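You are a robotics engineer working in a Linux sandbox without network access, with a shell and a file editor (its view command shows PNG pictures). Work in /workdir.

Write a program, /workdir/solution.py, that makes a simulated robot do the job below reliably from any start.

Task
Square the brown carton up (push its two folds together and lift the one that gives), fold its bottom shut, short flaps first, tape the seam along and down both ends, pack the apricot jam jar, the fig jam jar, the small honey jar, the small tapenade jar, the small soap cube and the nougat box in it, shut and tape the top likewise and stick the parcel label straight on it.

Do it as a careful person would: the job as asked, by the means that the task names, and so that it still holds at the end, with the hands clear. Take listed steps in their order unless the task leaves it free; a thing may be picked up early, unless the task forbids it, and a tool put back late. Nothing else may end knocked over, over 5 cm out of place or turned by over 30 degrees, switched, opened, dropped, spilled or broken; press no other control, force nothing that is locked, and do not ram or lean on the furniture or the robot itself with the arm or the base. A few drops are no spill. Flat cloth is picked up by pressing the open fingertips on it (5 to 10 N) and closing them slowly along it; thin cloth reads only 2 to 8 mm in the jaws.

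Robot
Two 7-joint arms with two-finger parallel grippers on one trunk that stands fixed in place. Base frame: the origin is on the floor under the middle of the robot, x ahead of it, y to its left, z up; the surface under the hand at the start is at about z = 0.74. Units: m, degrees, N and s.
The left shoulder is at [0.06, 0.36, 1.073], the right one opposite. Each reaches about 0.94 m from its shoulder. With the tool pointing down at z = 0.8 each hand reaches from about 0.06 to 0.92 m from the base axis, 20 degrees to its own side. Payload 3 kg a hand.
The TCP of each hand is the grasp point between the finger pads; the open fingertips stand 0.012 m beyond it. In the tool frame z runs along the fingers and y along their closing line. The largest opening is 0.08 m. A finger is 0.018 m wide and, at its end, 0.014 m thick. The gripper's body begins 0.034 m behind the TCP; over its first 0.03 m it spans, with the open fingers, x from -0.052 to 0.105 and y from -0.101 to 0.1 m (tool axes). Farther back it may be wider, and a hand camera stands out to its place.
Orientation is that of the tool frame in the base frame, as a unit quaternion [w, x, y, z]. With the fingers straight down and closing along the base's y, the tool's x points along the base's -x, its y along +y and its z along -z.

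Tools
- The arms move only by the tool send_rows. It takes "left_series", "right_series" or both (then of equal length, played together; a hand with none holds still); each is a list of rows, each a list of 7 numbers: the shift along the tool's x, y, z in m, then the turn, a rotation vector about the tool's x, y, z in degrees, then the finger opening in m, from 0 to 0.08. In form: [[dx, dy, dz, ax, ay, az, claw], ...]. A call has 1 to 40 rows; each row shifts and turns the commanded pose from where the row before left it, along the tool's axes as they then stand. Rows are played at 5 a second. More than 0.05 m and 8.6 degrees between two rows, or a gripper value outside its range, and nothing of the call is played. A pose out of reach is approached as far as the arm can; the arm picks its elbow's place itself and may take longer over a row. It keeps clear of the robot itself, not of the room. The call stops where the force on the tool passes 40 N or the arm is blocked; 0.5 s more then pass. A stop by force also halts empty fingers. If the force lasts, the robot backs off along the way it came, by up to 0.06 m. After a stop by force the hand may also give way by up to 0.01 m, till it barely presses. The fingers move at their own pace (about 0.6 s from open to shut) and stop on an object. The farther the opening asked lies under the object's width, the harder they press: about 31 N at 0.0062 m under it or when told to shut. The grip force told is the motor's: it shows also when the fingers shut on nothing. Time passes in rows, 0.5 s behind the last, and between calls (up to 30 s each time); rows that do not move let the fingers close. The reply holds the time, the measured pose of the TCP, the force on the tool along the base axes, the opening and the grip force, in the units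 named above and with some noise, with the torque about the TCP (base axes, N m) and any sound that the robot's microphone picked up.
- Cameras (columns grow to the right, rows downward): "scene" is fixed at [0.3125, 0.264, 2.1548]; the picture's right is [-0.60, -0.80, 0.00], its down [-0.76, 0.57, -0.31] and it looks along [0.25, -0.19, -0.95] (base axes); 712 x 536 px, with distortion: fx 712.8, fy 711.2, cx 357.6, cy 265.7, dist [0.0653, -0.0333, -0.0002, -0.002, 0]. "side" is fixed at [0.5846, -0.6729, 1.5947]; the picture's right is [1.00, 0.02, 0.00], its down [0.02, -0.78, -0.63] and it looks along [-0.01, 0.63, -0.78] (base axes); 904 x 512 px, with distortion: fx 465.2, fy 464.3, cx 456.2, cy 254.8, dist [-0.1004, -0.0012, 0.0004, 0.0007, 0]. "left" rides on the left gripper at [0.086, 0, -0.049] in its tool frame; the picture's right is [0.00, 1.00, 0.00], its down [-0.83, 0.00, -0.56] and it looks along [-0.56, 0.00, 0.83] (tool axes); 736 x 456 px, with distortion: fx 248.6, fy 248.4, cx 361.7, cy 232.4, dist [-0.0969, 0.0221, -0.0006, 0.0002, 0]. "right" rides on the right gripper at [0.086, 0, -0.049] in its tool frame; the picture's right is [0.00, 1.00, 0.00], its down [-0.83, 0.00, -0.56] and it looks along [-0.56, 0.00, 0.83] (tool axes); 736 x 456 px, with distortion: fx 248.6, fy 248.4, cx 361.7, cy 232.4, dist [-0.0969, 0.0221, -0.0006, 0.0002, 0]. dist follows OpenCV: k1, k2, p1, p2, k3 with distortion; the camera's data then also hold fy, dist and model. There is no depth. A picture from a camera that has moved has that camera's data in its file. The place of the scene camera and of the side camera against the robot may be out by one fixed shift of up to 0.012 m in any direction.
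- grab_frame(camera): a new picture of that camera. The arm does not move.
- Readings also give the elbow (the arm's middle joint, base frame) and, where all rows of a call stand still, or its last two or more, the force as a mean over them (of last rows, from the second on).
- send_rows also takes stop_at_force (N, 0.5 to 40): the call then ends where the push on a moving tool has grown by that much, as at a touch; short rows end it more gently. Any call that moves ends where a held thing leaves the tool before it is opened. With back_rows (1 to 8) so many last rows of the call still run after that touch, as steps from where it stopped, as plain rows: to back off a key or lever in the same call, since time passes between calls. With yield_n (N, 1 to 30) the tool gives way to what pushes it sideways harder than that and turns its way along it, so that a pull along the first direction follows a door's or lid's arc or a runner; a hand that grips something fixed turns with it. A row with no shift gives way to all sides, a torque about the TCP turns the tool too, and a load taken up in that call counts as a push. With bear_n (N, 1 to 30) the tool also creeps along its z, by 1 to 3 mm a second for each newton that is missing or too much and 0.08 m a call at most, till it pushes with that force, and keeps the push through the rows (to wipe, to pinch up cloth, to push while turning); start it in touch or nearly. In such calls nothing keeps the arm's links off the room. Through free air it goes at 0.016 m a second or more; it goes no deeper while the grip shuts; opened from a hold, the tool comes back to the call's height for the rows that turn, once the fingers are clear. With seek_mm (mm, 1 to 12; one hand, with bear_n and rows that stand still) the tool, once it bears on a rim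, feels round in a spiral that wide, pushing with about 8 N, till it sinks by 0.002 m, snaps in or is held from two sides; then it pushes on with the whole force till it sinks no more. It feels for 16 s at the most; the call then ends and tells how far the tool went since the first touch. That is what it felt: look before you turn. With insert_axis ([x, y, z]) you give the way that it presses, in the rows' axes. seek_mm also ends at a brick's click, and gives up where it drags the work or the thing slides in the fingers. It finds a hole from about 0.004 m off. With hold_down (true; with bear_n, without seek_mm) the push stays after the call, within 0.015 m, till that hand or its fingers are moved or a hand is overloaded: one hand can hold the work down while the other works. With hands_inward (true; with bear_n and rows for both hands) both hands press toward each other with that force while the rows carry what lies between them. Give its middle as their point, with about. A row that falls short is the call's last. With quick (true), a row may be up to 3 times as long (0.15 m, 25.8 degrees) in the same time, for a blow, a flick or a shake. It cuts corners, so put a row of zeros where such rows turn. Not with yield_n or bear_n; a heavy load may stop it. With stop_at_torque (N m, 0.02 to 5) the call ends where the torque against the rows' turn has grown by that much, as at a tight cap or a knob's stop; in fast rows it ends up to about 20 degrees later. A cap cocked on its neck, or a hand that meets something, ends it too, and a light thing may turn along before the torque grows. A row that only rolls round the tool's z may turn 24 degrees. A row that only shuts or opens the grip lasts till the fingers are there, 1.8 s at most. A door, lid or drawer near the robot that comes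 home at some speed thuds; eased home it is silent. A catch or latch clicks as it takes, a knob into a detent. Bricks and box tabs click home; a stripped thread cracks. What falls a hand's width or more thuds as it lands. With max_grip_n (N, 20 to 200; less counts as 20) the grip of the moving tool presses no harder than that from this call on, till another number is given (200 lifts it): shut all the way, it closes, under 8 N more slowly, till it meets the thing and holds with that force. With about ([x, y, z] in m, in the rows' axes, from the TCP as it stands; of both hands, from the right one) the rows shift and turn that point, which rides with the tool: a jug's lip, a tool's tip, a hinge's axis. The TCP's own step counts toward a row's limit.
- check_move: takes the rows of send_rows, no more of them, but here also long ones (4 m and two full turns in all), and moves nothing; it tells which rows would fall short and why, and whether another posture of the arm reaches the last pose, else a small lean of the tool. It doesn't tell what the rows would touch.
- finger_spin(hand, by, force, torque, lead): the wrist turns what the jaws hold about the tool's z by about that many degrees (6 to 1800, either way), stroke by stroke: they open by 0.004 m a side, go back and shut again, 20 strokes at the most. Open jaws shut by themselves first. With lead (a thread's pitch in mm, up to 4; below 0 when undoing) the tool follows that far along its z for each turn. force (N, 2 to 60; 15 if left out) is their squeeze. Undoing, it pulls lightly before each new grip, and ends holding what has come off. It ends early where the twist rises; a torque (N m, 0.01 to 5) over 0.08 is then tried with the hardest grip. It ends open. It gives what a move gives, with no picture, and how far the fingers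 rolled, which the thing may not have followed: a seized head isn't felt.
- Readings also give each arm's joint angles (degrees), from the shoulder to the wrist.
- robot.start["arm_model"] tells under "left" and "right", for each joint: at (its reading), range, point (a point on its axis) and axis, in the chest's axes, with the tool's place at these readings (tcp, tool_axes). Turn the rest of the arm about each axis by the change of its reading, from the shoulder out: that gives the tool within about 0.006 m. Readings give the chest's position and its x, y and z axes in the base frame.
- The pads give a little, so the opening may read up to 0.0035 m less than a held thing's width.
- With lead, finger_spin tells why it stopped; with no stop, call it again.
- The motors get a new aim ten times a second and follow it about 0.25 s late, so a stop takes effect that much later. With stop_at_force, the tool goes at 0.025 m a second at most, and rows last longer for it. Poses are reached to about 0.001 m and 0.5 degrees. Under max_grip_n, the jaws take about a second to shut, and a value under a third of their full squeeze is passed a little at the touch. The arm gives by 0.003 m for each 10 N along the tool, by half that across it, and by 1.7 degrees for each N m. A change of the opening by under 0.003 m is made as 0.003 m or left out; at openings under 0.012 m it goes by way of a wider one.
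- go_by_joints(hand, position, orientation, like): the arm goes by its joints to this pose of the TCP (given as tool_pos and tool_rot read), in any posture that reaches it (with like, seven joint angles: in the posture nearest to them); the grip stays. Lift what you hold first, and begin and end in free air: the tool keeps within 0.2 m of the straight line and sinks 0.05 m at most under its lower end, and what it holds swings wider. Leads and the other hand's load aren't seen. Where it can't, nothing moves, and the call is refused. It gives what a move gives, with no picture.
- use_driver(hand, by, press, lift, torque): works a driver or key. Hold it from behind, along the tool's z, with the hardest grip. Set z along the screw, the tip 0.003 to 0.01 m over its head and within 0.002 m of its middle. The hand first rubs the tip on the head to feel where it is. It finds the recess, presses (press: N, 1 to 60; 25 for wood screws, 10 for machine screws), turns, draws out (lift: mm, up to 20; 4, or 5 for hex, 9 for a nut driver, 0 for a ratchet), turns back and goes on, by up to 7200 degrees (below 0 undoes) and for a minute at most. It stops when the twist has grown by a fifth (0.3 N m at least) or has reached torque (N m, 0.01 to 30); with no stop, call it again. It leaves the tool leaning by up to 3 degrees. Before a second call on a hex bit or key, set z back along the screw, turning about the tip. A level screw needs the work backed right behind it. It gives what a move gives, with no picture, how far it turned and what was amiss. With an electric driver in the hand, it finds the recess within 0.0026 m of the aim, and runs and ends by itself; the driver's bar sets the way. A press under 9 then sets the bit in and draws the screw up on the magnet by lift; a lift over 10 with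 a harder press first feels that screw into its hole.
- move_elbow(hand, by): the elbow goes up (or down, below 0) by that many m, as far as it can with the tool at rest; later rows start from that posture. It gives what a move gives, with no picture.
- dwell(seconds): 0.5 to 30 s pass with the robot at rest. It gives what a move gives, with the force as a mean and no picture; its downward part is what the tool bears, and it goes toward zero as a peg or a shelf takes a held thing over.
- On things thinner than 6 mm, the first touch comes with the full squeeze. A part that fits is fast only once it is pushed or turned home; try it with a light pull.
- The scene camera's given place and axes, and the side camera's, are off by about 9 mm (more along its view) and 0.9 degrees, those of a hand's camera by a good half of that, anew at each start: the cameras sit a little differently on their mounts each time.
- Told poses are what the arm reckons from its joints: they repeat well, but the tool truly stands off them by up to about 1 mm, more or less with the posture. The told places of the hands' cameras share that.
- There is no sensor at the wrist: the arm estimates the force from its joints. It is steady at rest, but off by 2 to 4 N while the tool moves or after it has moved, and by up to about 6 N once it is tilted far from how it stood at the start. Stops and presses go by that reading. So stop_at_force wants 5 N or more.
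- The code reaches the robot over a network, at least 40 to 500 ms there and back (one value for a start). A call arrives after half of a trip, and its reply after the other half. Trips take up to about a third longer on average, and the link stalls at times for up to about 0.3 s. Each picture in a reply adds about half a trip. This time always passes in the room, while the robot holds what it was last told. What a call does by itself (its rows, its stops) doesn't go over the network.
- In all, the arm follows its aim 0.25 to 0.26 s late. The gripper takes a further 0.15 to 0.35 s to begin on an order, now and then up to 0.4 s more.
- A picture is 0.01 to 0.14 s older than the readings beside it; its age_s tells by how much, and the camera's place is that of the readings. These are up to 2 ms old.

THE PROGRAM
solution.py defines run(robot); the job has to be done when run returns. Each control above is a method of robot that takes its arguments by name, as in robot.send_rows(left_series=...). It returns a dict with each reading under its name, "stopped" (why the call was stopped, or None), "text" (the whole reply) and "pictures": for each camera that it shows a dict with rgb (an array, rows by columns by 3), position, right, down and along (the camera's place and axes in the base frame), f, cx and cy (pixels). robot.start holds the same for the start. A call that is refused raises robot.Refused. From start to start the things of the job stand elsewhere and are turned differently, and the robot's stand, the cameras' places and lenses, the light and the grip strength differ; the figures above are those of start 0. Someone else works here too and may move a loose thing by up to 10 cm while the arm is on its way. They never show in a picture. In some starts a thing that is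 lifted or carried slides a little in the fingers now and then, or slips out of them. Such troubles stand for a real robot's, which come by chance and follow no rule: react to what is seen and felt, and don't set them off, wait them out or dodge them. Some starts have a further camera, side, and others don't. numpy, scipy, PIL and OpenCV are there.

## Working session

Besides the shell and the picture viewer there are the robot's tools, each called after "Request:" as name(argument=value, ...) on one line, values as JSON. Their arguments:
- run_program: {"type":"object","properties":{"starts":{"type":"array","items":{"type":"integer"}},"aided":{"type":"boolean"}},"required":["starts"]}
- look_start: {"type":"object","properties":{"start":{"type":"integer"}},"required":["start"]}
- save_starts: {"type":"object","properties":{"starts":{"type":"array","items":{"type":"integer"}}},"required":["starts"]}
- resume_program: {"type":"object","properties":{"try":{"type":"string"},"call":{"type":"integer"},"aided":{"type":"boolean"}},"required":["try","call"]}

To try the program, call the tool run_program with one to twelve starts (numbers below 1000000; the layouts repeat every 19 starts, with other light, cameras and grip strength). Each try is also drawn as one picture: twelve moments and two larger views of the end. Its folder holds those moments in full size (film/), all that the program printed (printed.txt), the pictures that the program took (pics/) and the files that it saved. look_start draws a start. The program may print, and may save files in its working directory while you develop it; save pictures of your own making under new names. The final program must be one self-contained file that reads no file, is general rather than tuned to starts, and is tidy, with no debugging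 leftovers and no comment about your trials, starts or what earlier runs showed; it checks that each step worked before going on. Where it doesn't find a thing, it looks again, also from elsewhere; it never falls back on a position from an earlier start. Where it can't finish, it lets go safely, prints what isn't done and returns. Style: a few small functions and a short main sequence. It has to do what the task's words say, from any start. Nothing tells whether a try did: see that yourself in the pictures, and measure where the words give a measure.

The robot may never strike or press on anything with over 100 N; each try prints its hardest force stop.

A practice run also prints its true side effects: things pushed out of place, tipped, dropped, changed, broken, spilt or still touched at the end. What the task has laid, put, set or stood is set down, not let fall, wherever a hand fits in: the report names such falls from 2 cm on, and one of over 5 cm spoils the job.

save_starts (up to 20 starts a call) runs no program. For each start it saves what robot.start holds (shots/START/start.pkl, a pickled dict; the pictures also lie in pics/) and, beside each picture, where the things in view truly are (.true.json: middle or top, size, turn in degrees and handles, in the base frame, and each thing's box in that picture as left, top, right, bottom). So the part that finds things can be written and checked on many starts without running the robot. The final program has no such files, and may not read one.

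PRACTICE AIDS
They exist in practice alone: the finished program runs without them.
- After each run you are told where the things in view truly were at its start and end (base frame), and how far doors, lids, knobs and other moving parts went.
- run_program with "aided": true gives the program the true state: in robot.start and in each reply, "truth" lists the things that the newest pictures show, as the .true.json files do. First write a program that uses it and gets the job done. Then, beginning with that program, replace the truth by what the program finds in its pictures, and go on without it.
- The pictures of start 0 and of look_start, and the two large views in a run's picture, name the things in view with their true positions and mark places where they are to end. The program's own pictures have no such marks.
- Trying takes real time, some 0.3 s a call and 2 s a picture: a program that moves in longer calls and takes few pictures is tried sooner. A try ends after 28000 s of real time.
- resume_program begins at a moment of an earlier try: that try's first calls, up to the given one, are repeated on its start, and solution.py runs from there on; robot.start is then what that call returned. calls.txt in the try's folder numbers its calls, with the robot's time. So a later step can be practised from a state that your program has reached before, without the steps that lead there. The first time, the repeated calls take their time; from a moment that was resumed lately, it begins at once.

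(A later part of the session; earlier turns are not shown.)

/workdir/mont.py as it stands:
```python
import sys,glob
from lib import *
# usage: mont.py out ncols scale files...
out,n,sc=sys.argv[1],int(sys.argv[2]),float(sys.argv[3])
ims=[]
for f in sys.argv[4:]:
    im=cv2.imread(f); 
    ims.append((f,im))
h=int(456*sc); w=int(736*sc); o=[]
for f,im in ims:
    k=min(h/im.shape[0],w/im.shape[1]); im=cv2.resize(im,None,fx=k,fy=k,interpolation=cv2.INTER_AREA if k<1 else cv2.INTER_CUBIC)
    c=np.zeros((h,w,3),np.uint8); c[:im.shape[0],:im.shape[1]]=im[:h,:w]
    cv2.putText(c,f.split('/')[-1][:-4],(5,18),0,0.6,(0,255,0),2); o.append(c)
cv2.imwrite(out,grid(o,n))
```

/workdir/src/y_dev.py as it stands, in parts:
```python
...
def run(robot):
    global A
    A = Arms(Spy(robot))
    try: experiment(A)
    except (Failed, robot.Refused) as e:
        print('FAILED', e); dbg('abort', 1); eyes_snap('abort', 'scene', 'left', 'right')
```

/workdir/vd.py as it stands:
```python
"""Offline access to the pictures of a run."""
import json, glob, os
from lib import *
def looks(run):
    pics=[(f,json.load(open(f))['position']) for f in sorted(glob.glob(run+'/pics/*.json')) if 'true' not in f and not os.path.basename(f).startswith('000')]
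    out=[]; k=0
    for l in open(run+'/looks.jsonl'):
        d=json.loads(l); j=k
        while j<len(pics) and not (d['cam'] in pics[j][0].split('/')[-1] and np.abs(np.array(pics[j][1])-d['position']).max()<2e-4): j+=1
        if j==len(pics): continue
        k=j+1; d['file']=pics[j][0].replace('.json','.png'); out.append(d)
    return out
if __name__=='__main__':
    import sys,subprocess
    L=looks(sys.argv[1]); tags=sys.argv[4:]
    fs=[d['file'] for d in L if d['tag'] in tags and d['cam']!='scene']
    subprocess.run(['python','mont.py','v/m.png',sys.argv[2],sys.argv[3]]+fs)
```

Request:
run_program(starts=[38,39,41,46,50,52,54,56], aided=true)

```text
start 38: the program ran to its end; ended at 226 s after 102 calls; force stops 0; side effects: pc carton back bottom is still touched; pc carton front bottom is still touched; picture: runs/058_start38/film.png
truly, at the start (base frame, m): brown carton middle [0.552, 0.057, 0.741], turned -55.0 degrees; apricot jam jar middle [0.734, 0.365, 0.774], turned -134.0 degrees; brown carton inside top [0.517, 0.033, 0.813], turned -55.0 degrees; fig jam jar middle [0.677, 0.305, 0.774], turned -134.0 degrees; small honey jar middle [0.795, 0.306, 0.774], turned -134.0 degrees; small tapenade jar middle [0.739, 0.247, 0.774], turned -134.0 degrees; small soap cube middle [0.672, 0.423, 0.767], turned -134.0 degrees; nougat box middle [0.616, 0.364, 0.765], turned -134.0 degrees; parcel label middle [0.621, -0.453, 0.815], turned -99.0 degrees; brown carton back wall middle [0.632, -0.057, 0.75], turned to 178.0 degrees (shut 90.0, open 0.0); brown carton back bottom flap middle [0.564, -0.105, 0.75], turned to 0.0 degrees (shut 90.0, open 0.0); brown carton back top flap middle [0.7, -0.01, 0.75], turned to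 0.0 degrees (shut 90.0, open 0.0); brown carton front bottom flap middle [0.484, 0.009, 0.741], turned to 0.0 degrees (shut 90.0, open 0.0); brown carton left wall middle [0.534, 0.082, 0.747], turned to 2.0 degrees (shut 90.0, open 0.0); brown carton front top flap middle [0.619, 0.105, 0.741], turned to 0.0 degrees (shut 90.0, open 0.0); brown carton left bottom flap middle [0.469, 0.036, 0.747], turned to 0.0 degrees (shut 90.0, open 0.0)
truly, at the end (base frame, m): brown carton middle [0.601, 0.054, 0.858], turned -180.0 degrees; apricot jam jar middle [0.734, 0.365, 0.774], turned -134.0 degrees; brown carton inside top [0.601, -0.018, 0.9], turned -180.0 degrees; fig jam jar middle [0.677, 0.305, 0.774], turned -134.0 degrees; small honey jar middle [0.795, 0.306, 0.774], turned -134.0 degrees; small tapenade jar middle [0.739, 0.247, 0.774], turned -134.0 degrees; small soap cube middle [0.672, 0.423, 0.767], turned -134.0 degrees; nougat box middle [0.616, 0.364, 0.765], turned -134.0 degrees; parcel label middle [0.621, -0.453, 0.815], turned -99.0 degrees; brown carton front bottom flap middle [0.601, 0.018, 0.907], turned to 86.6 degrees (shut 90.0, open 0.0); brown carton back bottom flap middle [0.602, -0.054, 0.907], turned to 86.8 degrees (shut 90.0, open 0.0); brown carton right bottom flap middle [0.535, -0.018, 0.902], turned to 89.5 degrees (shut 90.0, open 0.0); brown carton left bottom flap middle [0.668, -0.018, 0.902], turned to 89.5 degrees (shut 90.0, open 0.0); brown carton back wall middle [0.602, -0.09, 0.858], turned to 89.9 degrees (shut 90.0, open 0.0); brown carton right wall middle [0.5, -0.019, 0.858], turned to 90.1 degrees (shut 90.0, open 0.0); brown carton left wall middle [0.703, -0.017, 0.858], turned to 90.1 degrees (shut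 90.0, open 0.0)
truly, parts that move: brown carton back wall turns from 90 (shut) to 0 (open) degrees: 178 at the start, 46.2 to 178 on the way, 89.9 at the end; brown carton back bottom flap turns from 90 (shut) to 0 (open) degrees: 0 at the start, -56.3 to 90 on the way, 86.8 at the end; brown carton back top flap turns from 90 (shut) to 0 (open) degrees: 0 at the start, 0 to 0.5 on the way, 0.1 at the end; brown carton front bottom flap turns from 90 (shut) to 0 (open) degrees: 0 at the start, -57.1 to 90 on the way, 86.6 at the end; brown carton left wall turns from 90 (shut) to 0 (open) degrees: 2 at the start, 2 to 133.8 on the way, 90.1 at the end; brown carton front top flap turns from 90 (shut) to 0 (open) degrees: 0 at the start, 0 to 0.7 on the way, 0.6 at the end; brown carton left bottom flap turns from 90 (shut) to 0 (open) degrees: 0 at the start, 0 to 102.3 on the way, 89.5 at the end; brown carton left top flap turns from 90 (shut) to 0 (open) degrees: 0 at the start, 0 to 0 on the way, 0 at the end

start 39: the program ran to its end; ended at 276 s after 133 calls; force stops 0; side effects: none; picture: runs/058_start39/film.png
truly, at the start (base frame, m): brown carton middle [0.616, -0.018, 0.741], turned -71.0 degrees; apricot jam jar middle [0.778, 0.273, 0.774], turned -89.0 degrees; brown carton inside top [0.576, -0.032, 0.813], turned -71.0 degrees; fig jam jar middle [0.779, 0.191, 0.774], turned -89.0 degrees; small honey jar middle [0.863, 0.274, 0.774], turned -89.0 degrees; small tapenade jar middle [0.864, 0.192, 0.774], turned -89.0 degrees; small soap cube middle [0.693, 0.272, 0.767], turned -89.0 degrees; nougat box middle [0.694, 0.19, 0.765], turned -89.0 degrees; parcel label middle [0.74, -0.507, 0.815], turned -87.0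 degrees; brown carton back bottom flap middle [0.582, -0.178, 0.75], turned to 0.0 degrees (shut 90.0, open 0.0); green tape gun middle [0.664, -0.318, 0.769], turned 1.0 degrees; brown carton back wall middle [0.66, -0.151, 0.75], turned to 178.0 degrees (shut 90.0, open 0.0); brown carton front bottom flap middle [0.537, -0.045, 0.741], turned to 0.0 degrees (shut 90.0, open 0.0); brown carton back top flap middle [0.739, -0.124, 0.75], turned to 0.0 degrees (shut 90.0, open 0.0); brown carton right top flap middle [0.745, -0.154, 0.744], turned to -0.0 degrees (shut 90.0, open 0.0); brown carton left bottom flap middle [0.531, -0.015, 0.747], turned to 0.0 degrees (shut 90.0, open 0.0)
truly, at the end (base frame, m): brown carton middle [0.597, 0.052, 0.858], turned -179.0 degrees; apricot jam jar middle [0.778, 0.273, 0.774], turned -89.0 degrees; brown carton inside top [0.598, -0.019, 0.9], turned -179.0 degrees; fig jam jar middle [0.779, 0.191, 0.774], turned -89.0 degrees; small honey jar middle [0.863, 0.274, 0.774], turned -89.0 degrees; small tapenade jar middle [0.864, 0.192, 0.774], turned -89.0 degrees; small soap cube middle [0.693, 0.272, 0.767], turned -89.0 degrees; nougat box middle [0.694, 0.19, 0.765], turned -89.0 degrees; parcel label middle [0.74, -0.507, 0.815], turned -87.0 degrees; green tape gun middle [0.636, -0.385, 0.769], turned 27.0 degrees; label feeder middle [0.766, -0.505, 0.777], turned -87.0 degrees; brown carton back wall middle [0.6, -0.091, 0.858], turned to 89.8 degrees (shut 90.0, open 0.0); brown carton back top flap middle [0.6, -0.09, 0.775], turned to 1.0 degrees (shut 90.0, open 0.0); brown carton front bottom flap middle [0.598, 0.017, 0.905], turned to 90.3 degrees (shut 90.0, open 0.0); brown carton back bottom flap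 middle [0.6, -0.055, 0.905], turned to 90.2 degrees (shut 90.0, open 0.0); brown carton right bottom flap middle [0.533, -0.02, 0.902], turned to 89.9 degrees (shut 90.0, open 0.0)
truly, parts that move: brown carton back bottom flap turns from 90 (shut) to 0 (open) degrees: 0 at the start, -57 to 90.3 on the way, 90.2 at the end; brown carton back wall turns from 90 (shut) to 0 (open) degrees: 178 at the start, 46.1 to 178 on the way, 89.8 at the end; brown carton front bottom flap turns from 90 (shut) to 0 (open) degrees: 0 at the start, -56.9 to 90.3 on the way, 90.3 at the end; brown carton back top flap turns from 90 (shut) to 0 (open) degrees: 0 at the start, 0 to 1 on the way, 1 at the end; brown carton right top flap turns from 90 (shut) to 0 (open) degrees: -0 at the start, -0 to 0.1 on the way, 0.1 at the end; brown carton left bottom flap turns from 90 (shut) to 0 (open) degrees: 0 at the start, 0 to 102.7 on the way, 89.9 at the end; brown carton left top flap turns from 90 (shut) to 0 (open) degrees: 0 at the start, -0.1 to 0 on the way, -0.1 at the end; brown carton right bottom flap turns from 90 (shut) to 0 (open) degrees: -0 at the start, -0 to 102.7 on the way, 89.9 at the end

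start 41: the program ran to its end; ended at 265 s after 133 calls; force stops 0; side effects: pc carton front bottom is still touched; pc gun is still touched; picture: runs/058_start41/film.png
truly, at the start (base frame, m): brown carton middle [0.666, -0.041, 0.741], turned -123.0 degrees; apricot jam jar middle [0.661, 0.257, 0.774], turned -179.0 degrees; brown carton inside top [0.631, -0.018, 0.813], turned -123.0 degrees; fig jam jar middle [0.579, 0.255, 0.774], turned -179.0 degrees; small honey jar middle [0.663, 0.172, 0.774], turned -179.0 degrees; small tapenade jar middle [0.581, 0.17, 0.774], turned -179.0 degrees; small soap cube middle [0.659, 0.342, 0.767], turned -179.0 degrees; nougat box middle [0.578, 0.34, 0.765], turned -179.0 degrees; parcel label middle [0.689, -0.509, 0.815], turned -92.0 degrees; brown carton back wall middle [0.59, -0.158, 0.75], turned to 178.0 degrees (shut 90.0, open 0.0); brown carton right wall middle [0.573, -0.183, 0.744], turned to 2.0 degrees (shut 90.0, open 0.0); brown carton back top flap middle [0.659, -0.203, 0.75], turned to 0.0 degrees (shut 90.0, open 0.0); brown carton right top flap middle [0.64, -0.227, 0.744], turned to -0.0 degrees (shut 90.0, open 0.0); brown carton back bottom flap middle [0.52, -0.113, 0.75], turned to 0.0 degrees (shut 90.0, open 0.0); brown carton right bottom flap middle [0.506, -0.14, 0.744], turned to -0.0 degrees (shut 90.0, open 0.0); green tape gun middle [0.671, -0.344, 0.769], turned -1.0 degrees
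truly, at the end (base frame, m): brown carton middle [0.613, 0.028, 0.858], turned -177.0 degrees; apricot jam jar middle [0.661, 0.257, 0.774], turned -179.0 degrees; brown carton inside top [0.617, -0.043, 0.9], turned -177.0 degrees; fig jam jar middle [0.579, 0.255, 0.774], turned -179.0 degrees; small honey jar middle [0.663, 0.172, 0.774], turned -179.0 degrees; small tapenade jar middle [0.581, 0.17, 0.774], turned -179.0 degrees; small soap cube middle [0.659, 0.342, 0.767], turned -179.0 degrees; nougat box middle [0.578, 0.34, 0.765], turned -179.0 degrees; parcel label middle [0.689, -0.509, 0.815], turned -92.0 degrees; brown carton front bottom flap middle [0.615, -0.007, 0.905], turned to 90.3 degrees (shut 90.0, open 0.0); brown carton right bottom flap middle [0.551, -0.047, 0.902], turned to 89.9 degrees (shut 90.0, open 0.0); green tape gun middle [0.374, -0.041, 0.98], turned 0.0 degrees; brown carton back bottom flap middle [0.619, -0.079, 0.905], turned to 90.2 degrees (shut 90.0, open 0.0); brown carton right wall middle [0.516, -0.049, 0.858], turned to 89.7 degrees (shut 90.0, open 0.0); brown carton left bottom flap middle [0.683, -0.039, 0.902], turned to 89.9 degrees (shut 90.0, open 0.0); brown carton front top flap middle [0.613, 0.028, 0.775], turned to 1.0 degrees (shut 90.0, open 0.0)
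truly, parts that move: brown carton back wall turns from 90 (shut) to 0 (open) degrees: 178 at the start, 45.8 to 178 on the way, 90.3 at the end; brown carton right wall turns from 90 (shut) to 0 (open) degrees: 2 at the start, 2 to 134.2 on the way, 89.7 at the end; brown carton back top flap turns from 90 (shut) to 0 (open) degrees: 0 at the start, 0 to 0.4 on the way, 0.4 at the end; brown carton right top flap turns from 90 (shut) to 0 (open) degrees: -0 at the start, -0 to -0 on the way, 0 at the end; brown carton back bottom flap turns from 90 (shut) to 0 (open) degrees: 0 at the start, -56.3 to 90.3 on the way, 90.2 at the end; brown carton right bottom flap turns from 90 (shut) to 0 (open) degrees: -0 at the start, -0 to 102.8 on the way, 89.9 at the end; brown carton left bottom flap turns from 90 (shut) to 0 (open) degrees: 0 at the start, 0 to 102.9 on the way, 89.9 at the end; brown carton left wall turns from 90 (shut) to 0 (open) degrees: 2 at the start, 2 to 104.1 on the way, 89.7 at the end

start 46: the program ran to its end; ended at 194 s after 94 calls; force stops 0; side effects: pc carton back bottom is still touched; pc carton front bottom is still touched; picture: runs/058_start46/film.png
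truly, at the start (base frame, m): apricot jam jar middle [0.632, 0.468, 0.774], turned -106.0 degrees; brown carton inside top [0.646, 0.152, 0.813], turned -126.0 degrees; fig jam jar middle [0.61, 0.39, 0.774], turned -106.0 degrees; small honey jar middle [0.714, 0.445, 0.774], turned -106.0 degrees; small tapenade jar middle [0.692, 0.367, 0.774], turned -106.0 degrees; small soap cube middle [0.55, 0.491, 0.767], turned -106.0 degrees; nougat box middle [0.528, 0.413, 0.765], turned -106.0 degrees; parcel label middle [0.69, -0.404, 0.815], turned -97.0 degrees; brown carton back wall middle [0.598, 0.014, 0.75], turned to 178.0 degrees (shut 90.0, open 0.0); brown carton back top flap middle [0.665, -0.035, 0.75], turned to 0.0 degrees (shut 90.0, open 0.0); brown carton right wall middle [0.581, -0.011, 0.744], turned to 2.0 degrees (shut 90.0, open 0.0); brown carton right top flap middle [0.645, -0.057, 0.744], turned to -0.0 degrees (shut 90.0, open 0.0); brown carton back bottom flap middle [0.531, 0.063, 0.75], turned to 0.0 degrees (shut 90.0, open 0.0); brown carton right bottom flap middle [0.516, 0.036, 0.744], turned to -0.0 degrees (shut 90.0, open 0.0); brown carton front top flap middle [0.748, 0.079, 0.741], turned to 0.0 degrees (shut 90.0, open 0.0); brown carton left wall middle [0.698, 0.152, 0.747], turned to 2.0 degrees (shut 90.0, open 0.0)
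truly, at the end (base frame, m): brown carton middle [0.598, 0.067, 0.858], turned -180.0 degrees; apricot jam jar middle [0.632, 0.468, 0.774], turned -106.0 degrees; brown carton inside top [0.599, -0.005, 0.9], turned -180.0 degrees; fig jam jar middle [0.61, 0.39, 0.774], turned -106.0 degrees; small honey jar middle [0.714, 0.445, 0.774], turned -106.0 degrees; small tapenade jar middle [0.692, 0.367, 0.774], turned -106.0 degrees; small soap cube middle [0.55, 0.491, 0.767], turned -106.0 degrees; nougat box middle [0.528, 0.413, 0.765], turned -106.0 degrees; parcel label middle [0.69, -0.404, 0.815], turned -97.0 degrees; brown carton front bottom flap middle [0.598, 0.031, 0.908], turned to 86.3 degrees (shut 90.0, open 0.0); brown carton right bottom flap middle [0.532, -0.006, 0.902], turned to 89.5 degrees (shut 90.0, open 0.0); brown carton back bottom flap middle [0.598, -0.041, 0.907], turned to 87.3 degrees (shut 90.0, open 0.0); brown carton left bottom flap middle [0.664, -0.004, 0.902], turned to 89.5 degrees (shut 90.0, open 0.0); brown carton right wall middle [0.496, -0.006, 0.858], turned to 89.4 degrees (shut 90.0, open 0.0); brown carton back wall middle [0.598, -0.076, 0.858], turned to 90.6 degrees (shut 90.0, open 0.0); brown carton left wall middle [0.7, -0.004, 0.858], turned to 89.4 degrees (shut 90.0, open 0.0)
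truly, parts that move: brown carton back wall turns from 90 (shut) to 0 (open) degrees: 178 at the start, 45.9 to 178 on the way, 90.6 at the end; brown carton back top flap turns from 90 (shut) to 0 (open) degrees: 0 at the start, 0 to 0.1 on the way, 0.1 at the end; brown carton right wall turns from 90 (shut) to 0 (open) degrees: 2 at the start, 2 to 134.1 on the way, 89.4 at the end; brown carton right top flap turns from 90 (shut) to 0 (open) degrees: -0 at the start, -0 to -0 on the way, -0 at the end; brown carton back bottom flap turns from 90 (shut) to 0 (open) degrees: 0 at the start, -56.5 to 90 on the way, 87.3 at the end; brown carton right bottom flap turns from 90 (shut) to 0 (open) degrees: -0 at the start, -0 to 102.6 on the way, 89.5 at the end; brown carton front top flap turns from 90 (shut) to 0 (open) degrees: 0 at the start, 0 to 0.2 on the way, 0.2 at the end; brown carton left wall turns from 90 (shut) to 0 (open) degrees: 2 at the start, 2 to 99.9 on the way, 89.4 at the end

start 50: the program ran to its end; ended at 38 s after 30 calls; force stops 1, the hardest at 40 N; side effects: pc gun was pushed out of place; pc gun is still touched; picture: runs/058_start50/film.png
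truly, at the start (base frame, m): brown carton middle [0.572, -0.003, 0.741], turned -95.0 degrees; apricot jam jar middle [0.705, 0.261, 0.774], turned -100.0 degrees; brown carton inside top [0.53, 0.001, 0.813], turned -95.0 degrees; fig jam jar middle [0.691, 0.18, 0.774], turned -100.0 degrees; small honey jar middle [0.789, 0.246, 0.774], turned -100.0 degrees; small tapenade jar middle [0.774, 0.165, 0.774], turned -100.0 degrees; small soap cube middle [0.621, 0.275, 0.767], turned -100.0 degrees; nougat box middle [0.607, 0.195, 0.765], turned -100.0 degrees; parcel label middle [0.636, -0.512, 0.815], turned -83.0 degrees; green tape gun middle [0.581, -0.33, 0.769], turned -2.0 degrees; brown carton back top flap middle [0.642, -0.15, 0.75], turned to 0.0 degrees (shut 90.0, open 0.0); brown carton right wall middle [0.557, -0.173, 0.744], turned to 2.0 degrees (shut 90.0, open 0.0); brown carton back wall middle [0.559, -0.142, 0.75], turned to 178.0 degrees (shut 90.0, open 0.0); brown carton right bottom flap middle [0.477, -0.165, 0.744], turned to -0.0 degrees (shut 90.0, open 0.0); brown carton back bottom flap middle [0.477, -0.135, 0.75], turned to 0.0 degrees (shut 90.0, open 0.0); goods tray middle [0.698, 0.22, 0.748], turned -100.0 degrees
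truly, at the end (base frame, m): brown carton middle [0.629, -0.107, 0.741], turned -95.0 degrees; apricot jam jar middle [0.705, 0.261, 0.774], turned -100.0 degrees; brown carton inside top [0.587, -0.103, 0.813], turned -95.0 degrees; fig jam jar middle [0.691, 0.18, 0.774], turned -100.0 degrees; small honey jar middle [0.789, 0.246, 0.774], turned -100.0 degrees; small tapenade jar middle [0.774, 0.165, 0.774], turned -100.0 degrees; small soap cube middle [0.621, 0.275, 0.767], turned -100.0 degrees; nougat box middle [0.607, 0.195, 0.765], turned -100.0 degrees; parcel label middle [0.636, -0.512, 0.815], turned -83.0 degrees; green tape gun middle [0.579, -0.418, 0.769], turned 14.0 degrees; brown carton left wall middle [0.631, -0.077, 0.747], turned to 2.0 degrees (shut 90.0, open 0.0); brown carton right wall middle [0.614, -0.276, 0.744], turned to 2.0 degrees (shut 90.0, open 0.0); brown carton back wall middle [0.617, -0.246, 0.75], turned to 178.0 degrees (shut 90.0, open 0.0); brown carton left bottom flap middle [0.552, -0.07, 0.747], turned to 0.0 degrees (shut 90.0, open 0.0); brown carton left top flap middle [0.711, -0.084, 0.747], turned to 0.0 degrees (shut 90.0, open 0.0); brown carton right bottom flap middle [0.535, -0.269, 0.744], turned to -0.0 degrees (shut 90.0, open 0.0)
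truly, parts that move: brown carton back top flap turns from 90 (shut) to 0 (open) degrees: 0 at the start, 0 to 0 on the way, 0 at the end; brown carton right wall turns from 90 (shut) to 0 (open) degrees: 2 at the start, 2 to 2 on the way, 2 at the end; brown carton back wall turns from 90 (shut) to 0 (open) degrees: 178 at the start, 178 to 178 on the way, 178 at the end; brown carton right bottom flap turns from 90 (shut) to 0 (open) degrees: -0 at the start, -0 to -0 on the way, -0 at the end; brown carton back bottom flap turns from 90 (shut) to 0 (open) degrees: 0 at the start, 0 to 0 on the way, 0 at the end; brown carton left bottom flap turns from 90 (shut) to 0 (open) degrees: 0 at the start, 0 to 0 on the way, 0 at the end; brown carton right top flap turns from 90 (shut) to 0 (open) degrees: -0 at the start, -0 to -0 on the way, -0 at the end; brown carton left wall turns from 90 (shut) to 0 (open) degrees: 2 at the start, 2 to 2 on the way, 2 at the end

start 52: the program ran to its end; ended at 489 s after 216 calls; force stops 0; side effects: none; picture: runs/058_start52/film.png
truly, at the start (base frame, m): brown carton middle [0.608, 0.136, 0.741], turned -80.0 degrees; apricot jam jar middle [0.75, 0.424, 0.774], turned -166.0 degrees; brown carton inside top [0.567, 0.129, 0.813], turned -80.0 degrees; fig jam jar middle [0.671, 0.405, 0.774], turned -166.0 degrees; small honey jar middle [0.771, 0.342, 0.774], turned -166.0 degrees; small tapenade jar middle [0.691, 0.322, 0.774], turned -166.0 degrees; small soap cube middle [0.73, 0.507, 0.767], turned -166.0 degrees; nougat box middle [0.65, 0.487, 0.765], turned -166.0 degrees; parcel label middle [0.715, -0.356, 0.815], turned -107.0 degrees; brown carton back wall middle [0.632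, -0.002, 0.75], turned to 178.0 degrees (shut 90.0, open 0.0); brown carton back top flap middle [0.714, 0.012, 0.75], turned to 0.0 degrees (shut 90.0, open 0.0); brown carton back bottom flap middle [0.55, -0.016, 0.75], turned to 0.0 degrees (shut 90.0, open 0.0); green tape gun middle [0.648, -0.176, 0.769], turned -10.0 degrees; brown carton front top flap middle [0.69, 0.15, 0.741], turned to 0.0 degrees (shut 90.0, open 0.0); brown carton left wall middle [0.603, 0.165, 0.747], turned to 2.0 degrees (shut 90.0, open 0.0); brown carton front bottom flap middle [0.527, 0.122, 0.741], turned to 0.0 degrees (shut 90.0, open 0.0)
truly, at the end (base frame, m): brown carton middle [0.575, 0.115, 0.789], turned 0.0 degrees; apricot jam jar middle [0.643, 0.014, 0.775], turned -166.0 degrees; brown carton inside top [0.575, 0.043, 0.747], turned 0.0 degrees; fig jam jar middle [0.644, 0.078, 0.775], turned -167.0 degrees; small honey jar middle [0.76, 0.341, 0.774], turned -178.0 degrees; small tapenade jar middle [0.691, 0.322, 0.774], turned -166.0 degrees; small soap cube middle [0.73, 0.507, 0.767], turned -166.0 degrees; nougat box middle [0.65, 0.487, 0.765], turned -166.0 degrees; parcel label middle [0.715, -0.356, 0.815], turned -107.0 degrees; goods tray middle [0.711, 0.415, 0.748], turned -166.0 degrees; brown carton front top flap middle [0.575, 0.149, 0.845], turned to -76.1 degrees (shut 90.0, open 0.0); brown carton right top flap middle [0.703, 0.043, 0.855], turned to -50.4 degrees (shut 90.0, open 0.0); brown carton back top flap middle [0.574, -0.061, 0.851], turned to -65.0 degrees (shut 90.0, open 0.0); brown carton right wall middle [0.676, 0.043, 0.789], turned to 90.3 degrees (shut 90.0, open 0.0); brown carton right bottom flap middle [0.64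, 0.043, 0.745], turned to 89.7 degrees (shut 90.0, open 0.0); brown carton front bottom flap middle [0.575, 0.079, 0.742], turned to 90.1 degrees (shut 90.0, open 0.0)
truly, parts that move: brown carton back wall turns from 90 (shut) to 0 (open) degrees: 178 at the start, 45.6 to 178 on the way, 89.7 at the end; brown carton back top flap turns from 90 (shut) to 0 (open) degrees: 0 at the start, -125.1 to 1.4 on the way, -65 at the end; brown carton back bottom flap turns from 90 (shut) to 0 (open) degrees: 0 at the start, -57.5 to 90.3 on the way, 90 at the end; brown carton front top flap turns from 90 (shut) to 0 (open) degrees: 0 at the start, -145.5 to 0.6 on the way, -76.1 at the end; brown carton left wall turns from 90 (shut) to 0 (open) degrees: 2 at the start, 2 to 134.4 on the way, 90.3 at the end; brown carton front bottom flap turns from 90 (shut) to 0 (open) degrees: 0 at the start, -57 to 90.3 on the way, 90.1 at the end; brown carton left bottom flap turns from 90 (shut) to 0 (open) degrees: 0 at the start, 0 to 102.6 on the way, 89.8 at the end; brown carton left top flap turns from 90 (shut) to 0 (open) degrees: 0 at the start, -99 to 1.3 on the way, -50 at the end

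start 54: the program ran to its end; ended at 40 s after 30 calls; force stops 1, the hardest at 40 N; side effects: pc gun was pushed out of place; pc gun is still touched; picture: runs/058_start54/film.png
truly, at the start (base frame, m): brown carton middle [0.629, 0.031, 0.741], turned -82.0 degrees; apricot jam jar middle [0.649, 0.33, 0.774], turned 172.0 degrees; brown carton inside top [0.588, 0.025, 0.813], turned -82.0 degrees; fig jam jar middle [0.568, 0.341, 0.774], turned 172.0 degrees; small honey jar middle [0.636, 0.245, 0.774], turned 172.0 degrees; small tapenade jar middle [0.555, 0.257, 0.774], turned 172.0 degrees; small soap cube middle [0.661, 0.414, 0.767], turned 172.0 degrees; nougat box middle [0.58, 0.426, 0.765], turned 172.0 degrees; parcel label middle [0.598, -0.456, 0.815], turned -100.0 degrees; brown carton back wall middle [0.649, -0.107, 0.75], turned to 178.0 degrees (shut 90.0, open 0.0); brown carton back bottom flap middle [0.567, -0.119, 0.75], turned to 0.0 degrees (shut 90.0, open 0.0); green tape gun middle [0.622, -0.283, 0.769], turned -3.0 degrees; brown carton back top flap middle [0.731, -0.096, 0.75], turned to 0.0 degrees (shut 90.0, open 0.0); goods tray middle [0.608, 0.336, 0.748], turned 172.0 degrees; brown carton front bottom flap middle [0.547, 0.02, 0.741], turned to 0.0 degrees (shut 90.0, open 0.0); brown carton left wall middle [0.625, 0.061, 0.747], turned to 2.0 degrees (shut 90.0, open 0.0)
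truly, at the end (base frame, m): brown carton middle [0.674, -0.054, 0.741], turned -83.0 degrees; apricot jam jar middle [0.649, 0.33, 0.774], turned 172.0 degrees; brown carton inside top [0.632, -0.06, 0.813], turned -83.0 degrees; fig jam jar middle [0.568, 0.341, 0.774], turned 172.0 degrees; small honey jar middle [0.636, 0.245, 0.774], turned 172.0 degrees; small tapenade jar middle [0.555, 0.257, 0.774], turned 172.0 degrees; small soap cube middle [0.661, 0.414, 0.767], turned 172.0 degrees; nougat box middle [0.58, 0.426, 0.765], turned 172.0 degrees; parcel label middle [0.598, -0.456, 0.815], turned -100.0 degrees; green tape gun middle [0.641, -0.348, 0.769], turned -16.0 degrees; brown carton left wall middle [0.67, -0.025, 0.747], turned to 2.0 degrees (shut 90.0, open 0.0); brown carton right wall middle [0.695, -0.223, 0.744], turned to 2.0 degrees (shut 90.0, open 0.0); brown carton left bottom flap middle [0.591, -0.034, 0.747], turned to 0.0 degrees (shut 90.0, open 0.0); brown carton back wall middle [0.691, -0.193, 0.75], turned to 178.0 degrees (shut 90.0, open 0.0); brown carton left top flap middle [0.749, -0.015, 0.747], turned to 0.0 degrees (shut 90.0, open 0.0); brown carton right top flap middle [0.774, -0.213, 0.744], turned to -0.0 degrees (shut 90.0, open 0.0)
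truly, parts that move: brown carton back wall turns from 90 (shut) to 0 (open) degrees: 178 at the start, 178 to 178 on the way, 178 at the end; brown carton back bottom flap turns from 90 (shut) to 0 (open) degrees: 0 at the start, 0 to 0 on the way, 0 at the end; brown carton back top flap turns from 90 (shut) to 0 (open) degrees: 0 at the start, 0 to 0 on the way, 0 at the end; brown carton front bottom flap turns from 90 (shut) to 0 (open) degrees: 0 at the start, 0 to 0.1 on the way, 0.1 at the end; brown carton left wall turns from 90 (shut) to 0 (open) degrees: 2 at the start, 2 to 2 on the way, 2 at the end; brown carton left bottom flap turns from 90 (shut) to 0 (open) degrees: 0 at the start, 0 to 0 on the way, 0 at the end; brown carton right bottom flap turns from 90 (shut) to 0 (open) degrees: -0 at the start, -0 to -0 on the way, -0 at the end; brown carton right wall turns from 90 (shut) to 0 (open) degrees: 2 at the start, 2 to 2 on the way, 2 at the end

start 56: the program ran to its end; ended at 39 s after 30 calls; force stops 1, the hardest at 40 N; side effects: pc gun was pushed out of place; pc gun is still touched; picture: runs/058_start56/film.png
truly, at the start (base frame, m): brown carton middle [0.612, -0.063, 0.741], turned -89.0 degrees; apricot jam jar middle [0.694, 0.233, 0.774], turned -134.0 degrees; brown carton inside top [0.57, -0.064, 0.813], turned -89.0 degrees; fig jam jar middle [0.636, 0.174, 0.774], turned -134.0 degrees; small honey jar middle [0.755, 0.174, 0.774], turned -134.0 degrees; small tapenade jar middle [0.697, 0.115, 0.774], turned -134.0 degrees; small soap cube middle [0.633, 0.292, 0.767], turned -134.0 degrees; nougat box middle [0.576, 0.234, 0.765], turned -134.0 degrees; parcel label middle [0.659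, -0.562, 0.815], turned -84.0 degrees; brown carton back wall middle [0.615, -0.203, 0.75], turned to 178.0 degrees (shut 90.0, open 0.0); brown carton back bottom flap middle [0.532, -0.205, 0.75], turned to 0.0 degrees (shut 90.0, open 0.0); green tape gun middle [0.59, -0.378, 0.769], turned 8.0 degrees; brown carton back top flap middle [0.698, -0.201, 0.75], turned to 0.0 degrees (shut 90.0, open 0.0); goods tray middle [0.665, 0.204, 0.748], turned -134.0 degrees; brown carton front bottom flap middle [0.529, -0.065, 0.741], turned to 0.0 degrees (shut 90.0, open 0.0); brown carton left wall middle [0.611, -0.033, 0.747], turned to 2.0 degrees (shut 90.0, open 0.0)
truly, at the end (base frame, m): brown carton middle [0.629, -0.157, 0.741], turned -89.0 degrees; apricot jam jar middle [0.694, 0.233, 0.774], turned -134.0 degrees; brown carton inside top [0.587, -0.158, 0.813], turned -89.0 degrees; fig jam jar middle [0.636, 0.174, 0.774], turned -134.0 degrees; small honey jar middle [0.755, 0.174, 0.774], turned -134.0 degrees; small tapenade jar middle [0.697, 0.115, 0.774], turned -134.0 degrees; small soap cube middle [0.633, 0.292, 0.767], turned -134.0 degrees; nougat box middle [0.576, 0.234, 0.765], turned -134.0 degrees; parcel label middle [0.659, -0.563, 0.815], turned -84.0 degrees; green tape gun middle [0.6, -0.468, 0.769], turned 13.0 degrees; brown carton left wall middle [0.628, -0.127, 0.747], turned to 2.0 degrees (shut 90.0, open 0.0); brown carton back wall middle [0.632, -0.297, 0.75], turned to 178.0 degrees (shut 90.0, open 0.0); brown carton left top flap middle [0.708, -0.125, 0.747], turned to 0.0 degrees (shut 90.0, open 0.0); brown carton right bottom flap middle [0.553, -0.329, 0.744], turned to -0.0 degrees (shut 90.0, open 0.0);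 brown carton left bottom flap middle [0.549, -0.129, 0.747], turned to 0.0 degrees (shut 90.0, open 0.0); brown carton right top flap middle [0.712, -0.325, 0.744], turned to 0.0 degrees (shut 90.0, open 0.0)
truly, parts that move: brown carton back wall turns from 90 (shut) to 0 (open) degrees: 178 at the start, 178 to 178 on the way, 178 at the end; brown carton back bottom flap turns from 90 (shut) to 0 (open) degrees: 0 at the start, 0 to 0 on the way, 0 at the end; brown carton back top flap turns from 90 (shut) to 0 (open) degrees: 0 at the start, 0 to 0 on the way, 0 at the end; brown carton front bottom flap turns from 90 (shut) to 0 (open) degrees: 0 at the start, 0 to 0.1 on the way, 0.1 at the end; brown carton left wall turns from 90 (shut) to 0 (open) degrees: 2 at the start, 2 to 2 on the way, 2 at the end; brown carton left bottom flap turns from 90 (shut) to 0 (open) degrees: 0 at the start, 0 to 0 on the way, 0 at the end; brown carton front top flap turns from 90 (shut) to 0 (open) degrees: 0 at the start, 0 to 0.1 on the way, 0.1 at the end; brown carton right bottom flap turns from 90 (shut) to 0 (open) degrees: -0 at the start, -0 to -0 on the way, -0 at the end
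```

```bash
cd /workdir; for r in runs/058*; do echo "== $r"; grep -h "room\|STOP\|FAILED\|out of reach\|thud" $r/log.txt | cut -c1-170; done
```

```text
== runs/058_start38
room [0.5807 0.0147] 0.02
room [0.57   0.0019] 0.0198187508677186
room [ 0.57 -0.02] 0.02
  NOTE 99 ['thud']
  STOP 99 stopped in row 13 (right hand): the held thing left the tool; the comm
FAILED stopped in row 13 (right hand): the held thing left the tool; the commanded pose is now the measured one
== runs/058_start39
room [ 0.56   -0.0545] 0.020000000000000004
room [ 0.57   -0.0628] -0.008927511804325432
room [ 0.57 -0.03] 0.02
  STOP 130 stopped in row 6 (right hand): the held thing left the tool; the comma
FAILED stopped in row 6 (right hand): the held thing left the tool; the commanded pose is now the measured one
== runs/058_start41
room [ 0.6042 -0.1196] 0.008795713650505826
room [ 0.57   -0.0888] -0.005095903564473814
room [ 0.57 -0.05] 0.02
FAILED the tape gun finds no card to press on
== runs/058_start46
room [0.6301 0.0657] 0.019875703843870537
room [0.57   0.0553] 0.02
room [ 0.57 -0.01] 0.02
  NOTE 91 ['thud']
  STOP 91 stopped in row 13 (right hand): the held thing left the tool; the comm
FAILED stopped in row 13 (right hand): the held thing left the tool; the commanded pose is now the measured one
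== runs/058_start50
room [ 0.6265 -0.1924] 0.007110914156908465
room [ 0.57   -0.2032] 0.007605934848532218
room [ 0.57 -0.04] 0.02
  STOP 27 stopped in row 4 (right hand): the force on the tool passed its limit 
FAILED stopped in row 4 (right hand): the force on the tool passed its limit at 40 N (the readings are from after the stop); the commanded pose is now the measured one
== runs/058_start52
room [0.56   0.0774] 0.00830976167117671
room [0.57   0.0732] -0.014972624779861438
room [0.57  0.045] 0.02
  STOP 213 stopped in row 5 (left hand): the held thing left the tool; the comman
FAILED stopped in row 5 (left hand): the held thing left the tool; the commanded pose is now the measured one
== runs/058_start54
room [ 0.6854 -0.1435] 0.01317457755364207
room [ 0.57   -0.0172] -0.0034047157846890173
room [ 0.57 -0.02] 0.02
  STOP 27 stopped in row 4 (right hand): the force on the tool passed its limit 
FAILED stopped in row 4 (right hand): the force on the tool passed its limit at 40 N (the readings are from after the stop); the commanded pose is now the measured one
== runs/058_start56
room [ 0.6316 -0.2533] 0.007511991477125196
room [ 0.57   -0.2336] 0.002939630114742856
room [ 0.57 -0.08] -0.00491824258431836
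  STOP 27 stopped in row 4 (right hand): the force on the tool passed its limit 
FAILED stopped in row 4 (right hand): the force on the tool passed its limit at 40 N (the readings are from after the stop); the commanded pose is now the measured one
```

```bash
cd /workdir && for s in 38 46; do echo "== $s"; tail -7 runs/058_start$s/log.txt | sed 's/| th.*//' | cut -c1-200; tail -9 runs/058_start$s/calls.txt | tr '\n' ';'; done; echo; echo == 52; tail -5 runs/058_start52/log.txt | sed 's/| th.*//'| cut -c1-200;  for s in 39 41 52; do echo == $s; awk '/ gun /{f=1} /_taped/{f=0; print "--"} f' runs/058_start$s/log.txt | sed -e 's/| th.*//' -e "s/'heard: //;s/ roll //;s/[']//g;s/NOTE [0-9]* //g" | tr '\n' ';' | sed 's/  */ /g' | fold -w 220; echo; done
```

```text
== 38
#90 ('held', '602,-17', 0, 'off', '-18,4') 
#97 gun |l 581,-15,922 e -1,-1,6 F 2,2,8 |r 559,-302,771 e 1,0,2 F -2,1,6 w 22.0 
#98 gun up |r 559,-302,800 e 1,0,1 F 0,1,-5 w 22.0 
  NOTE 99 ['thud']
  STOP 99 stopped in row 13 (right hand): the held thing left the tool; the comm
FAILED stopped in row 13 (right hand): the held thing left the tool; the commanded pose is now the measured one
#99 abort |l 581,-16,925 e -1,-2,8 F 2,0,3 q 38,20,1,125,33,5,-39 |r 560,-301,1050 e 0,0,0 F 0,1,1 w 0.0 q -9,-6,16,129,2,57,11 
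94 212.4 s grab_frame;95 215.2 s send_rows;96 216.6 s send_rows;97 218.8 s send_rows;98 220.2 s send_rows;99 224.3 s send_rows;100 224.7 s grab_frame;101 225.1 s grab_frame;102 225.6 s grab_frame;== 46
#82 ('held', '599,-4', 0, 'off', '-15,1') 
#89 gun |l 575,2,922 e -0,-0,5 F -2,1,7 |r 589,-259,769 e -1,2,0 F -3,-0,5 w 21.9 
#90 gun up |r 589,-260,799 e -1,2,0 F 2,1,-6 w 21.9 
  NOTE 91 ['thud']
  STOP 91 stopped in row 13 (right hand): the held thing left the tool; the comm
FAILED stopped in row 13 (right hand): the held thing left the tool; the commanded pose is now the measured one
#91 abort |l 575,1,924 e -0,-1,8 F -0,-0,4 q 28,19,10,129,27,3,-35 |r 589,-260,1049 e 0,0,0 F 1,-1,0 w 0.0 q 0,-0,10,122,0,58,7 
86 182.2 s grab_frame;87 184.8 s send_rows;88 186.0 s send_rows;89 188.2 s send_rows;90 189.6 s send_rows;91 193.2 s send_rows;92 193.3 s grab_frame;93 193.4 s grab_frame;94 193.6 s grab_frame;
== 52
fig jam jar ('69,35,-63', -167.0, 0)
#212 got |l 773,344,799 e 2,2,1 F -0,0,1 w 40.7 
  STOP 213 stopped in row 5 (left hand): the held thing left the tool; the comman
FAILED stopped in row 5 (left hand): the held thing left the tool; the commanded pose is now the measured one
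#213 abort |l 772,345,915 e 0,0,0 F -1,-1,2 q -11,39,16,86,-12,56,-82 |r 449,-279,1079 e -1,1,-1 F 1,3,-3 q -17,-30,26,144,14,64,0 
== 39
#97 gun |l 576,-24,922 e 0,-1,5 F -1,-0,9 |r 618,-334,769 e 0,1,-0 F -1,-1,-0 w 22.0 ;#98 gun up |r 618,-334,798 e -0,1,-1 F -0,1,-2 w 22.0 ; 102 131,-52 > 5,-2 w22.0 0,-3; 103 125,-52 > 1,-8 w22.0 -1,-1; 104 113,-52 > 1
3,-8 w22.0 2,-0; 105 108,-52 > 53,-16 w22.0 5,-1; 106 107,-52 > 58,-10 w22.0 5,-2; 107 106,-52 > 64,-12 w22.0 5,-2; 108 105,-52 > 66,-9 w22.0 7,-1; 109 104,-52 > 68,-7 w22.0 6,-1; [rip]; 110 103,-2 > 54,-21 w22.4 3,-3; 1
11 99,14 > -7,-2 w22.0 1,-2; [rip]; 112 89,11 > -15,26 w22.0 2,6; [rip, rip]; 113 36,11 > -9,24 w22.0 0,6;#114 flank |l 577,36,922 e 0,-0,4 F -1,1,10 ; [rip, rip, rip, rip, rip]; [rip]; 116 -95,10 > 16,12 w22.0 -1,2; 117
 -129,-6 > 10,-8 w22.0 1,-1; 118 -124,-6 > 3,-16 w22.0 -0,-0; 119 -117,-6 > -3,-24 w22.0 -4,-1; [rip]; 120 -115,-6 > -16,-29 w22.0 -6,-0; 121 -114,-6 > -20,-35 w22.0 -5,-0; 122 -113,-6 > -22,-36 w22.0 -8,-1; [rip]; 123 -
112,-30 > -25,-41 w22.0 -6,-2; [rip]; 124 -112,-52 > -23,-33 w22.0 -6,1; 125 -112,-52 > -5,-16 w22.0 -2,-2; [snap]; 126 -113,-52 > -20,-22 w22.0 -5,-1; 127 -182,30 > 18,-10 w22.0 0,-0; STOP 130 stopped in row 6 (right ha
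nd): the held thing left the tool; the comma;FAILED stopped in row 6 (right hand): the held thing left the tool; the commanded pose is now the measured one;#130 abort |l 547,198,1107 e 0,0,0 F 2,-0,0 q -18,-9,35,122,6,66
,-76 |r 619,-334,847 e 0,0,0 F -2,-1,1 w 0.0 q -1,22,4,126,-2,32,4 ;
== 41
#97 gun |l 577,-42,922 e -0,-1,5 F 0,0,9 |r 624,-357,769 e -0,2,0 F -1,-1,1 w 21.9 ;#98 gun up |r 624,-357,799 e -0,2,0 F 0,-1,-4 w 21.9 ; 102 131,-52 > -5,4 w21.9 -1,-1; 103 125,-52 > -8,7 w21.9 -0,-2; 104 113,-52 > 24,
1 w21.9 2,-1; 105 110,-52 > 47,-3 w21.9 4,-1; 106 109,-52 > 58,-7 w21.9 4,-1; 107 108,-52 > 66,-9 w21.9 5,-2; [rip]; 108 107,-2 > 68,-11 w21.9 5,-1; 109 103,14 > -5,4 w21.9 -0,-2; [rip]; 110 93,11 > -19,23 w21.9 0,4; 111
 93,10 > -25,31 w21.9 0,7; 112 93,9 > -29,41 w21.9 0,7; [rip, rip]; 113 36,9 > -4,38 w21.9 1,10;#114 flank |l 582,16,921 e 1,1,4 F -0,-0,9 ; [rip, rip, rip, rip, rip]; [rip]; 116 -95,8 > 24,32 w21.9 -0,3; 117 -129,-6 > -
1,1 w21.9 -1,1; 118 -124,-6 > -0,3 w21.9 -3,-1; 119 -117,-6 > -0,-2 w21.9 -2,-2; 120 -114,-6 > -6,3 w21.9 -5,-2; 121 -112,-6 > -7,-9 w21.9 -4,-1; 122 -110,-6 > -10,-12 w21.9 -5,-1; 123 -109,-6 > -14,-7 w21.9 -5,-1; 124 -
107,-6 > -11,-3 w21.9 -5,-1; 125 -105,-6 > -15,2 w21.9 -4,-2; [rip]; 126 -103,-6 > -13,-5 w21.9 -5,-2; 127 -102,-6 > -19,-3 w21.9 -5,-2; 128 -100,-6 > -13,-5 w21.9 -6,-1; 129 -99,-6 > -19,-7 w21.9 -5,-1; 130 -97,-6 > -17
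,-6 w21.9 -5,-1;FAILED the tape gun finds no card to press on;#130 abort |l 582,16,921 e 1,1,4 F 0,0,10 q 8,22,21,120,65,36,-118 |r 326,-42,974 e -1,1,1 F -5,-1,-1 w 21.9 q -14,-5,40,165,115,85,-59 ;
== 52
#96 gun |l 574,54,922 e -0,-1,5 F -2,-3,8 |r 599,-183,769 e -1,1,0 F -2,1,-1 w 21.9 ;#97 gun up |r 599,-184,798 e -1,0,-1 F -1,1,-4 w 21.9 ; 101 131,-52 > 3,-7 w21.9 0,-2; 102 125,-52 > 1,-7 w21.9 -0,-3; 103 113,-52 > 20
,-8 w21.9 2,-4; 104 109,-52 > 56,-23 w21.9 4,-4; 105 108,-52 > 64,-25 w21.9 5,-4; 106 107,-52 > 76,-23 w21.9 7,-4; [rip]; 107 106,-2 > 69,-35 w22.1 4,-5; 108 102,14 > -2,-14 w21.9 1,-4; [rip]; 109 92,11 > -12,16 w21.9 3,
4; 110 92,10 > -19,26 w21.9 3,6; [rip, rip]; 111 36,10 > -16,26 w21.9 3,6;#112 flank |l 576,114,922 e 0,1,4 F -2,-3,9 ; [rip, rip, rip, rip, rip]; [rip]; 114 -95,9 > 21,18 w22.1 -0,2; 115 -129,-6 > 4,-16 w21.9 1,-2; 116 
-124,-6 > 2,-13 w21.9 -1,-3; 117 -117,-6 > 0,-17 w21.9 -2,-4; 118 -114,-6 > -13,-19 w21.9 -5,-4; [rip]; 119 -113,-6 > -21,-31 w21.9 -6,-4; 120 -112,-6 > -27,-32 w21.9 -7,-5; [rip]; 121 -111,-30 > -15,-42 w21.9 -5,-2; [ri
p]; 122 -111,-52 > -13,-34 w21.9 -2,-2; 123 -111,-52 > 14,-3 w21.9 -1,-4; [snap]; 124 -112,-52 > -14,-15 w21.9 -4,-4; 125 -181,30 > 12,-11 w21.9 -2,-4;--;
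```

```bash
cd /workdir && python - <<'E'
from vd import *
import subprocess
fs=[]
for s in (38,46,39):
    L=looks('runs/058_start%d'%s); fs+=[d['file'] for d in L if d['tag']=='abort' and d['cam']!='left']
L=looks('runs/058_start52'); fs+=[d['file'] for d in L if d['tag']=='abort' and d['cam']=='left']
fs+=[d['file'] for d in L if d['tag'] in('gun_held',)]
subprocess.run(['python','mont.py','v/m.png','4','0.66']+fs)
E
```

```text
(no output)
```

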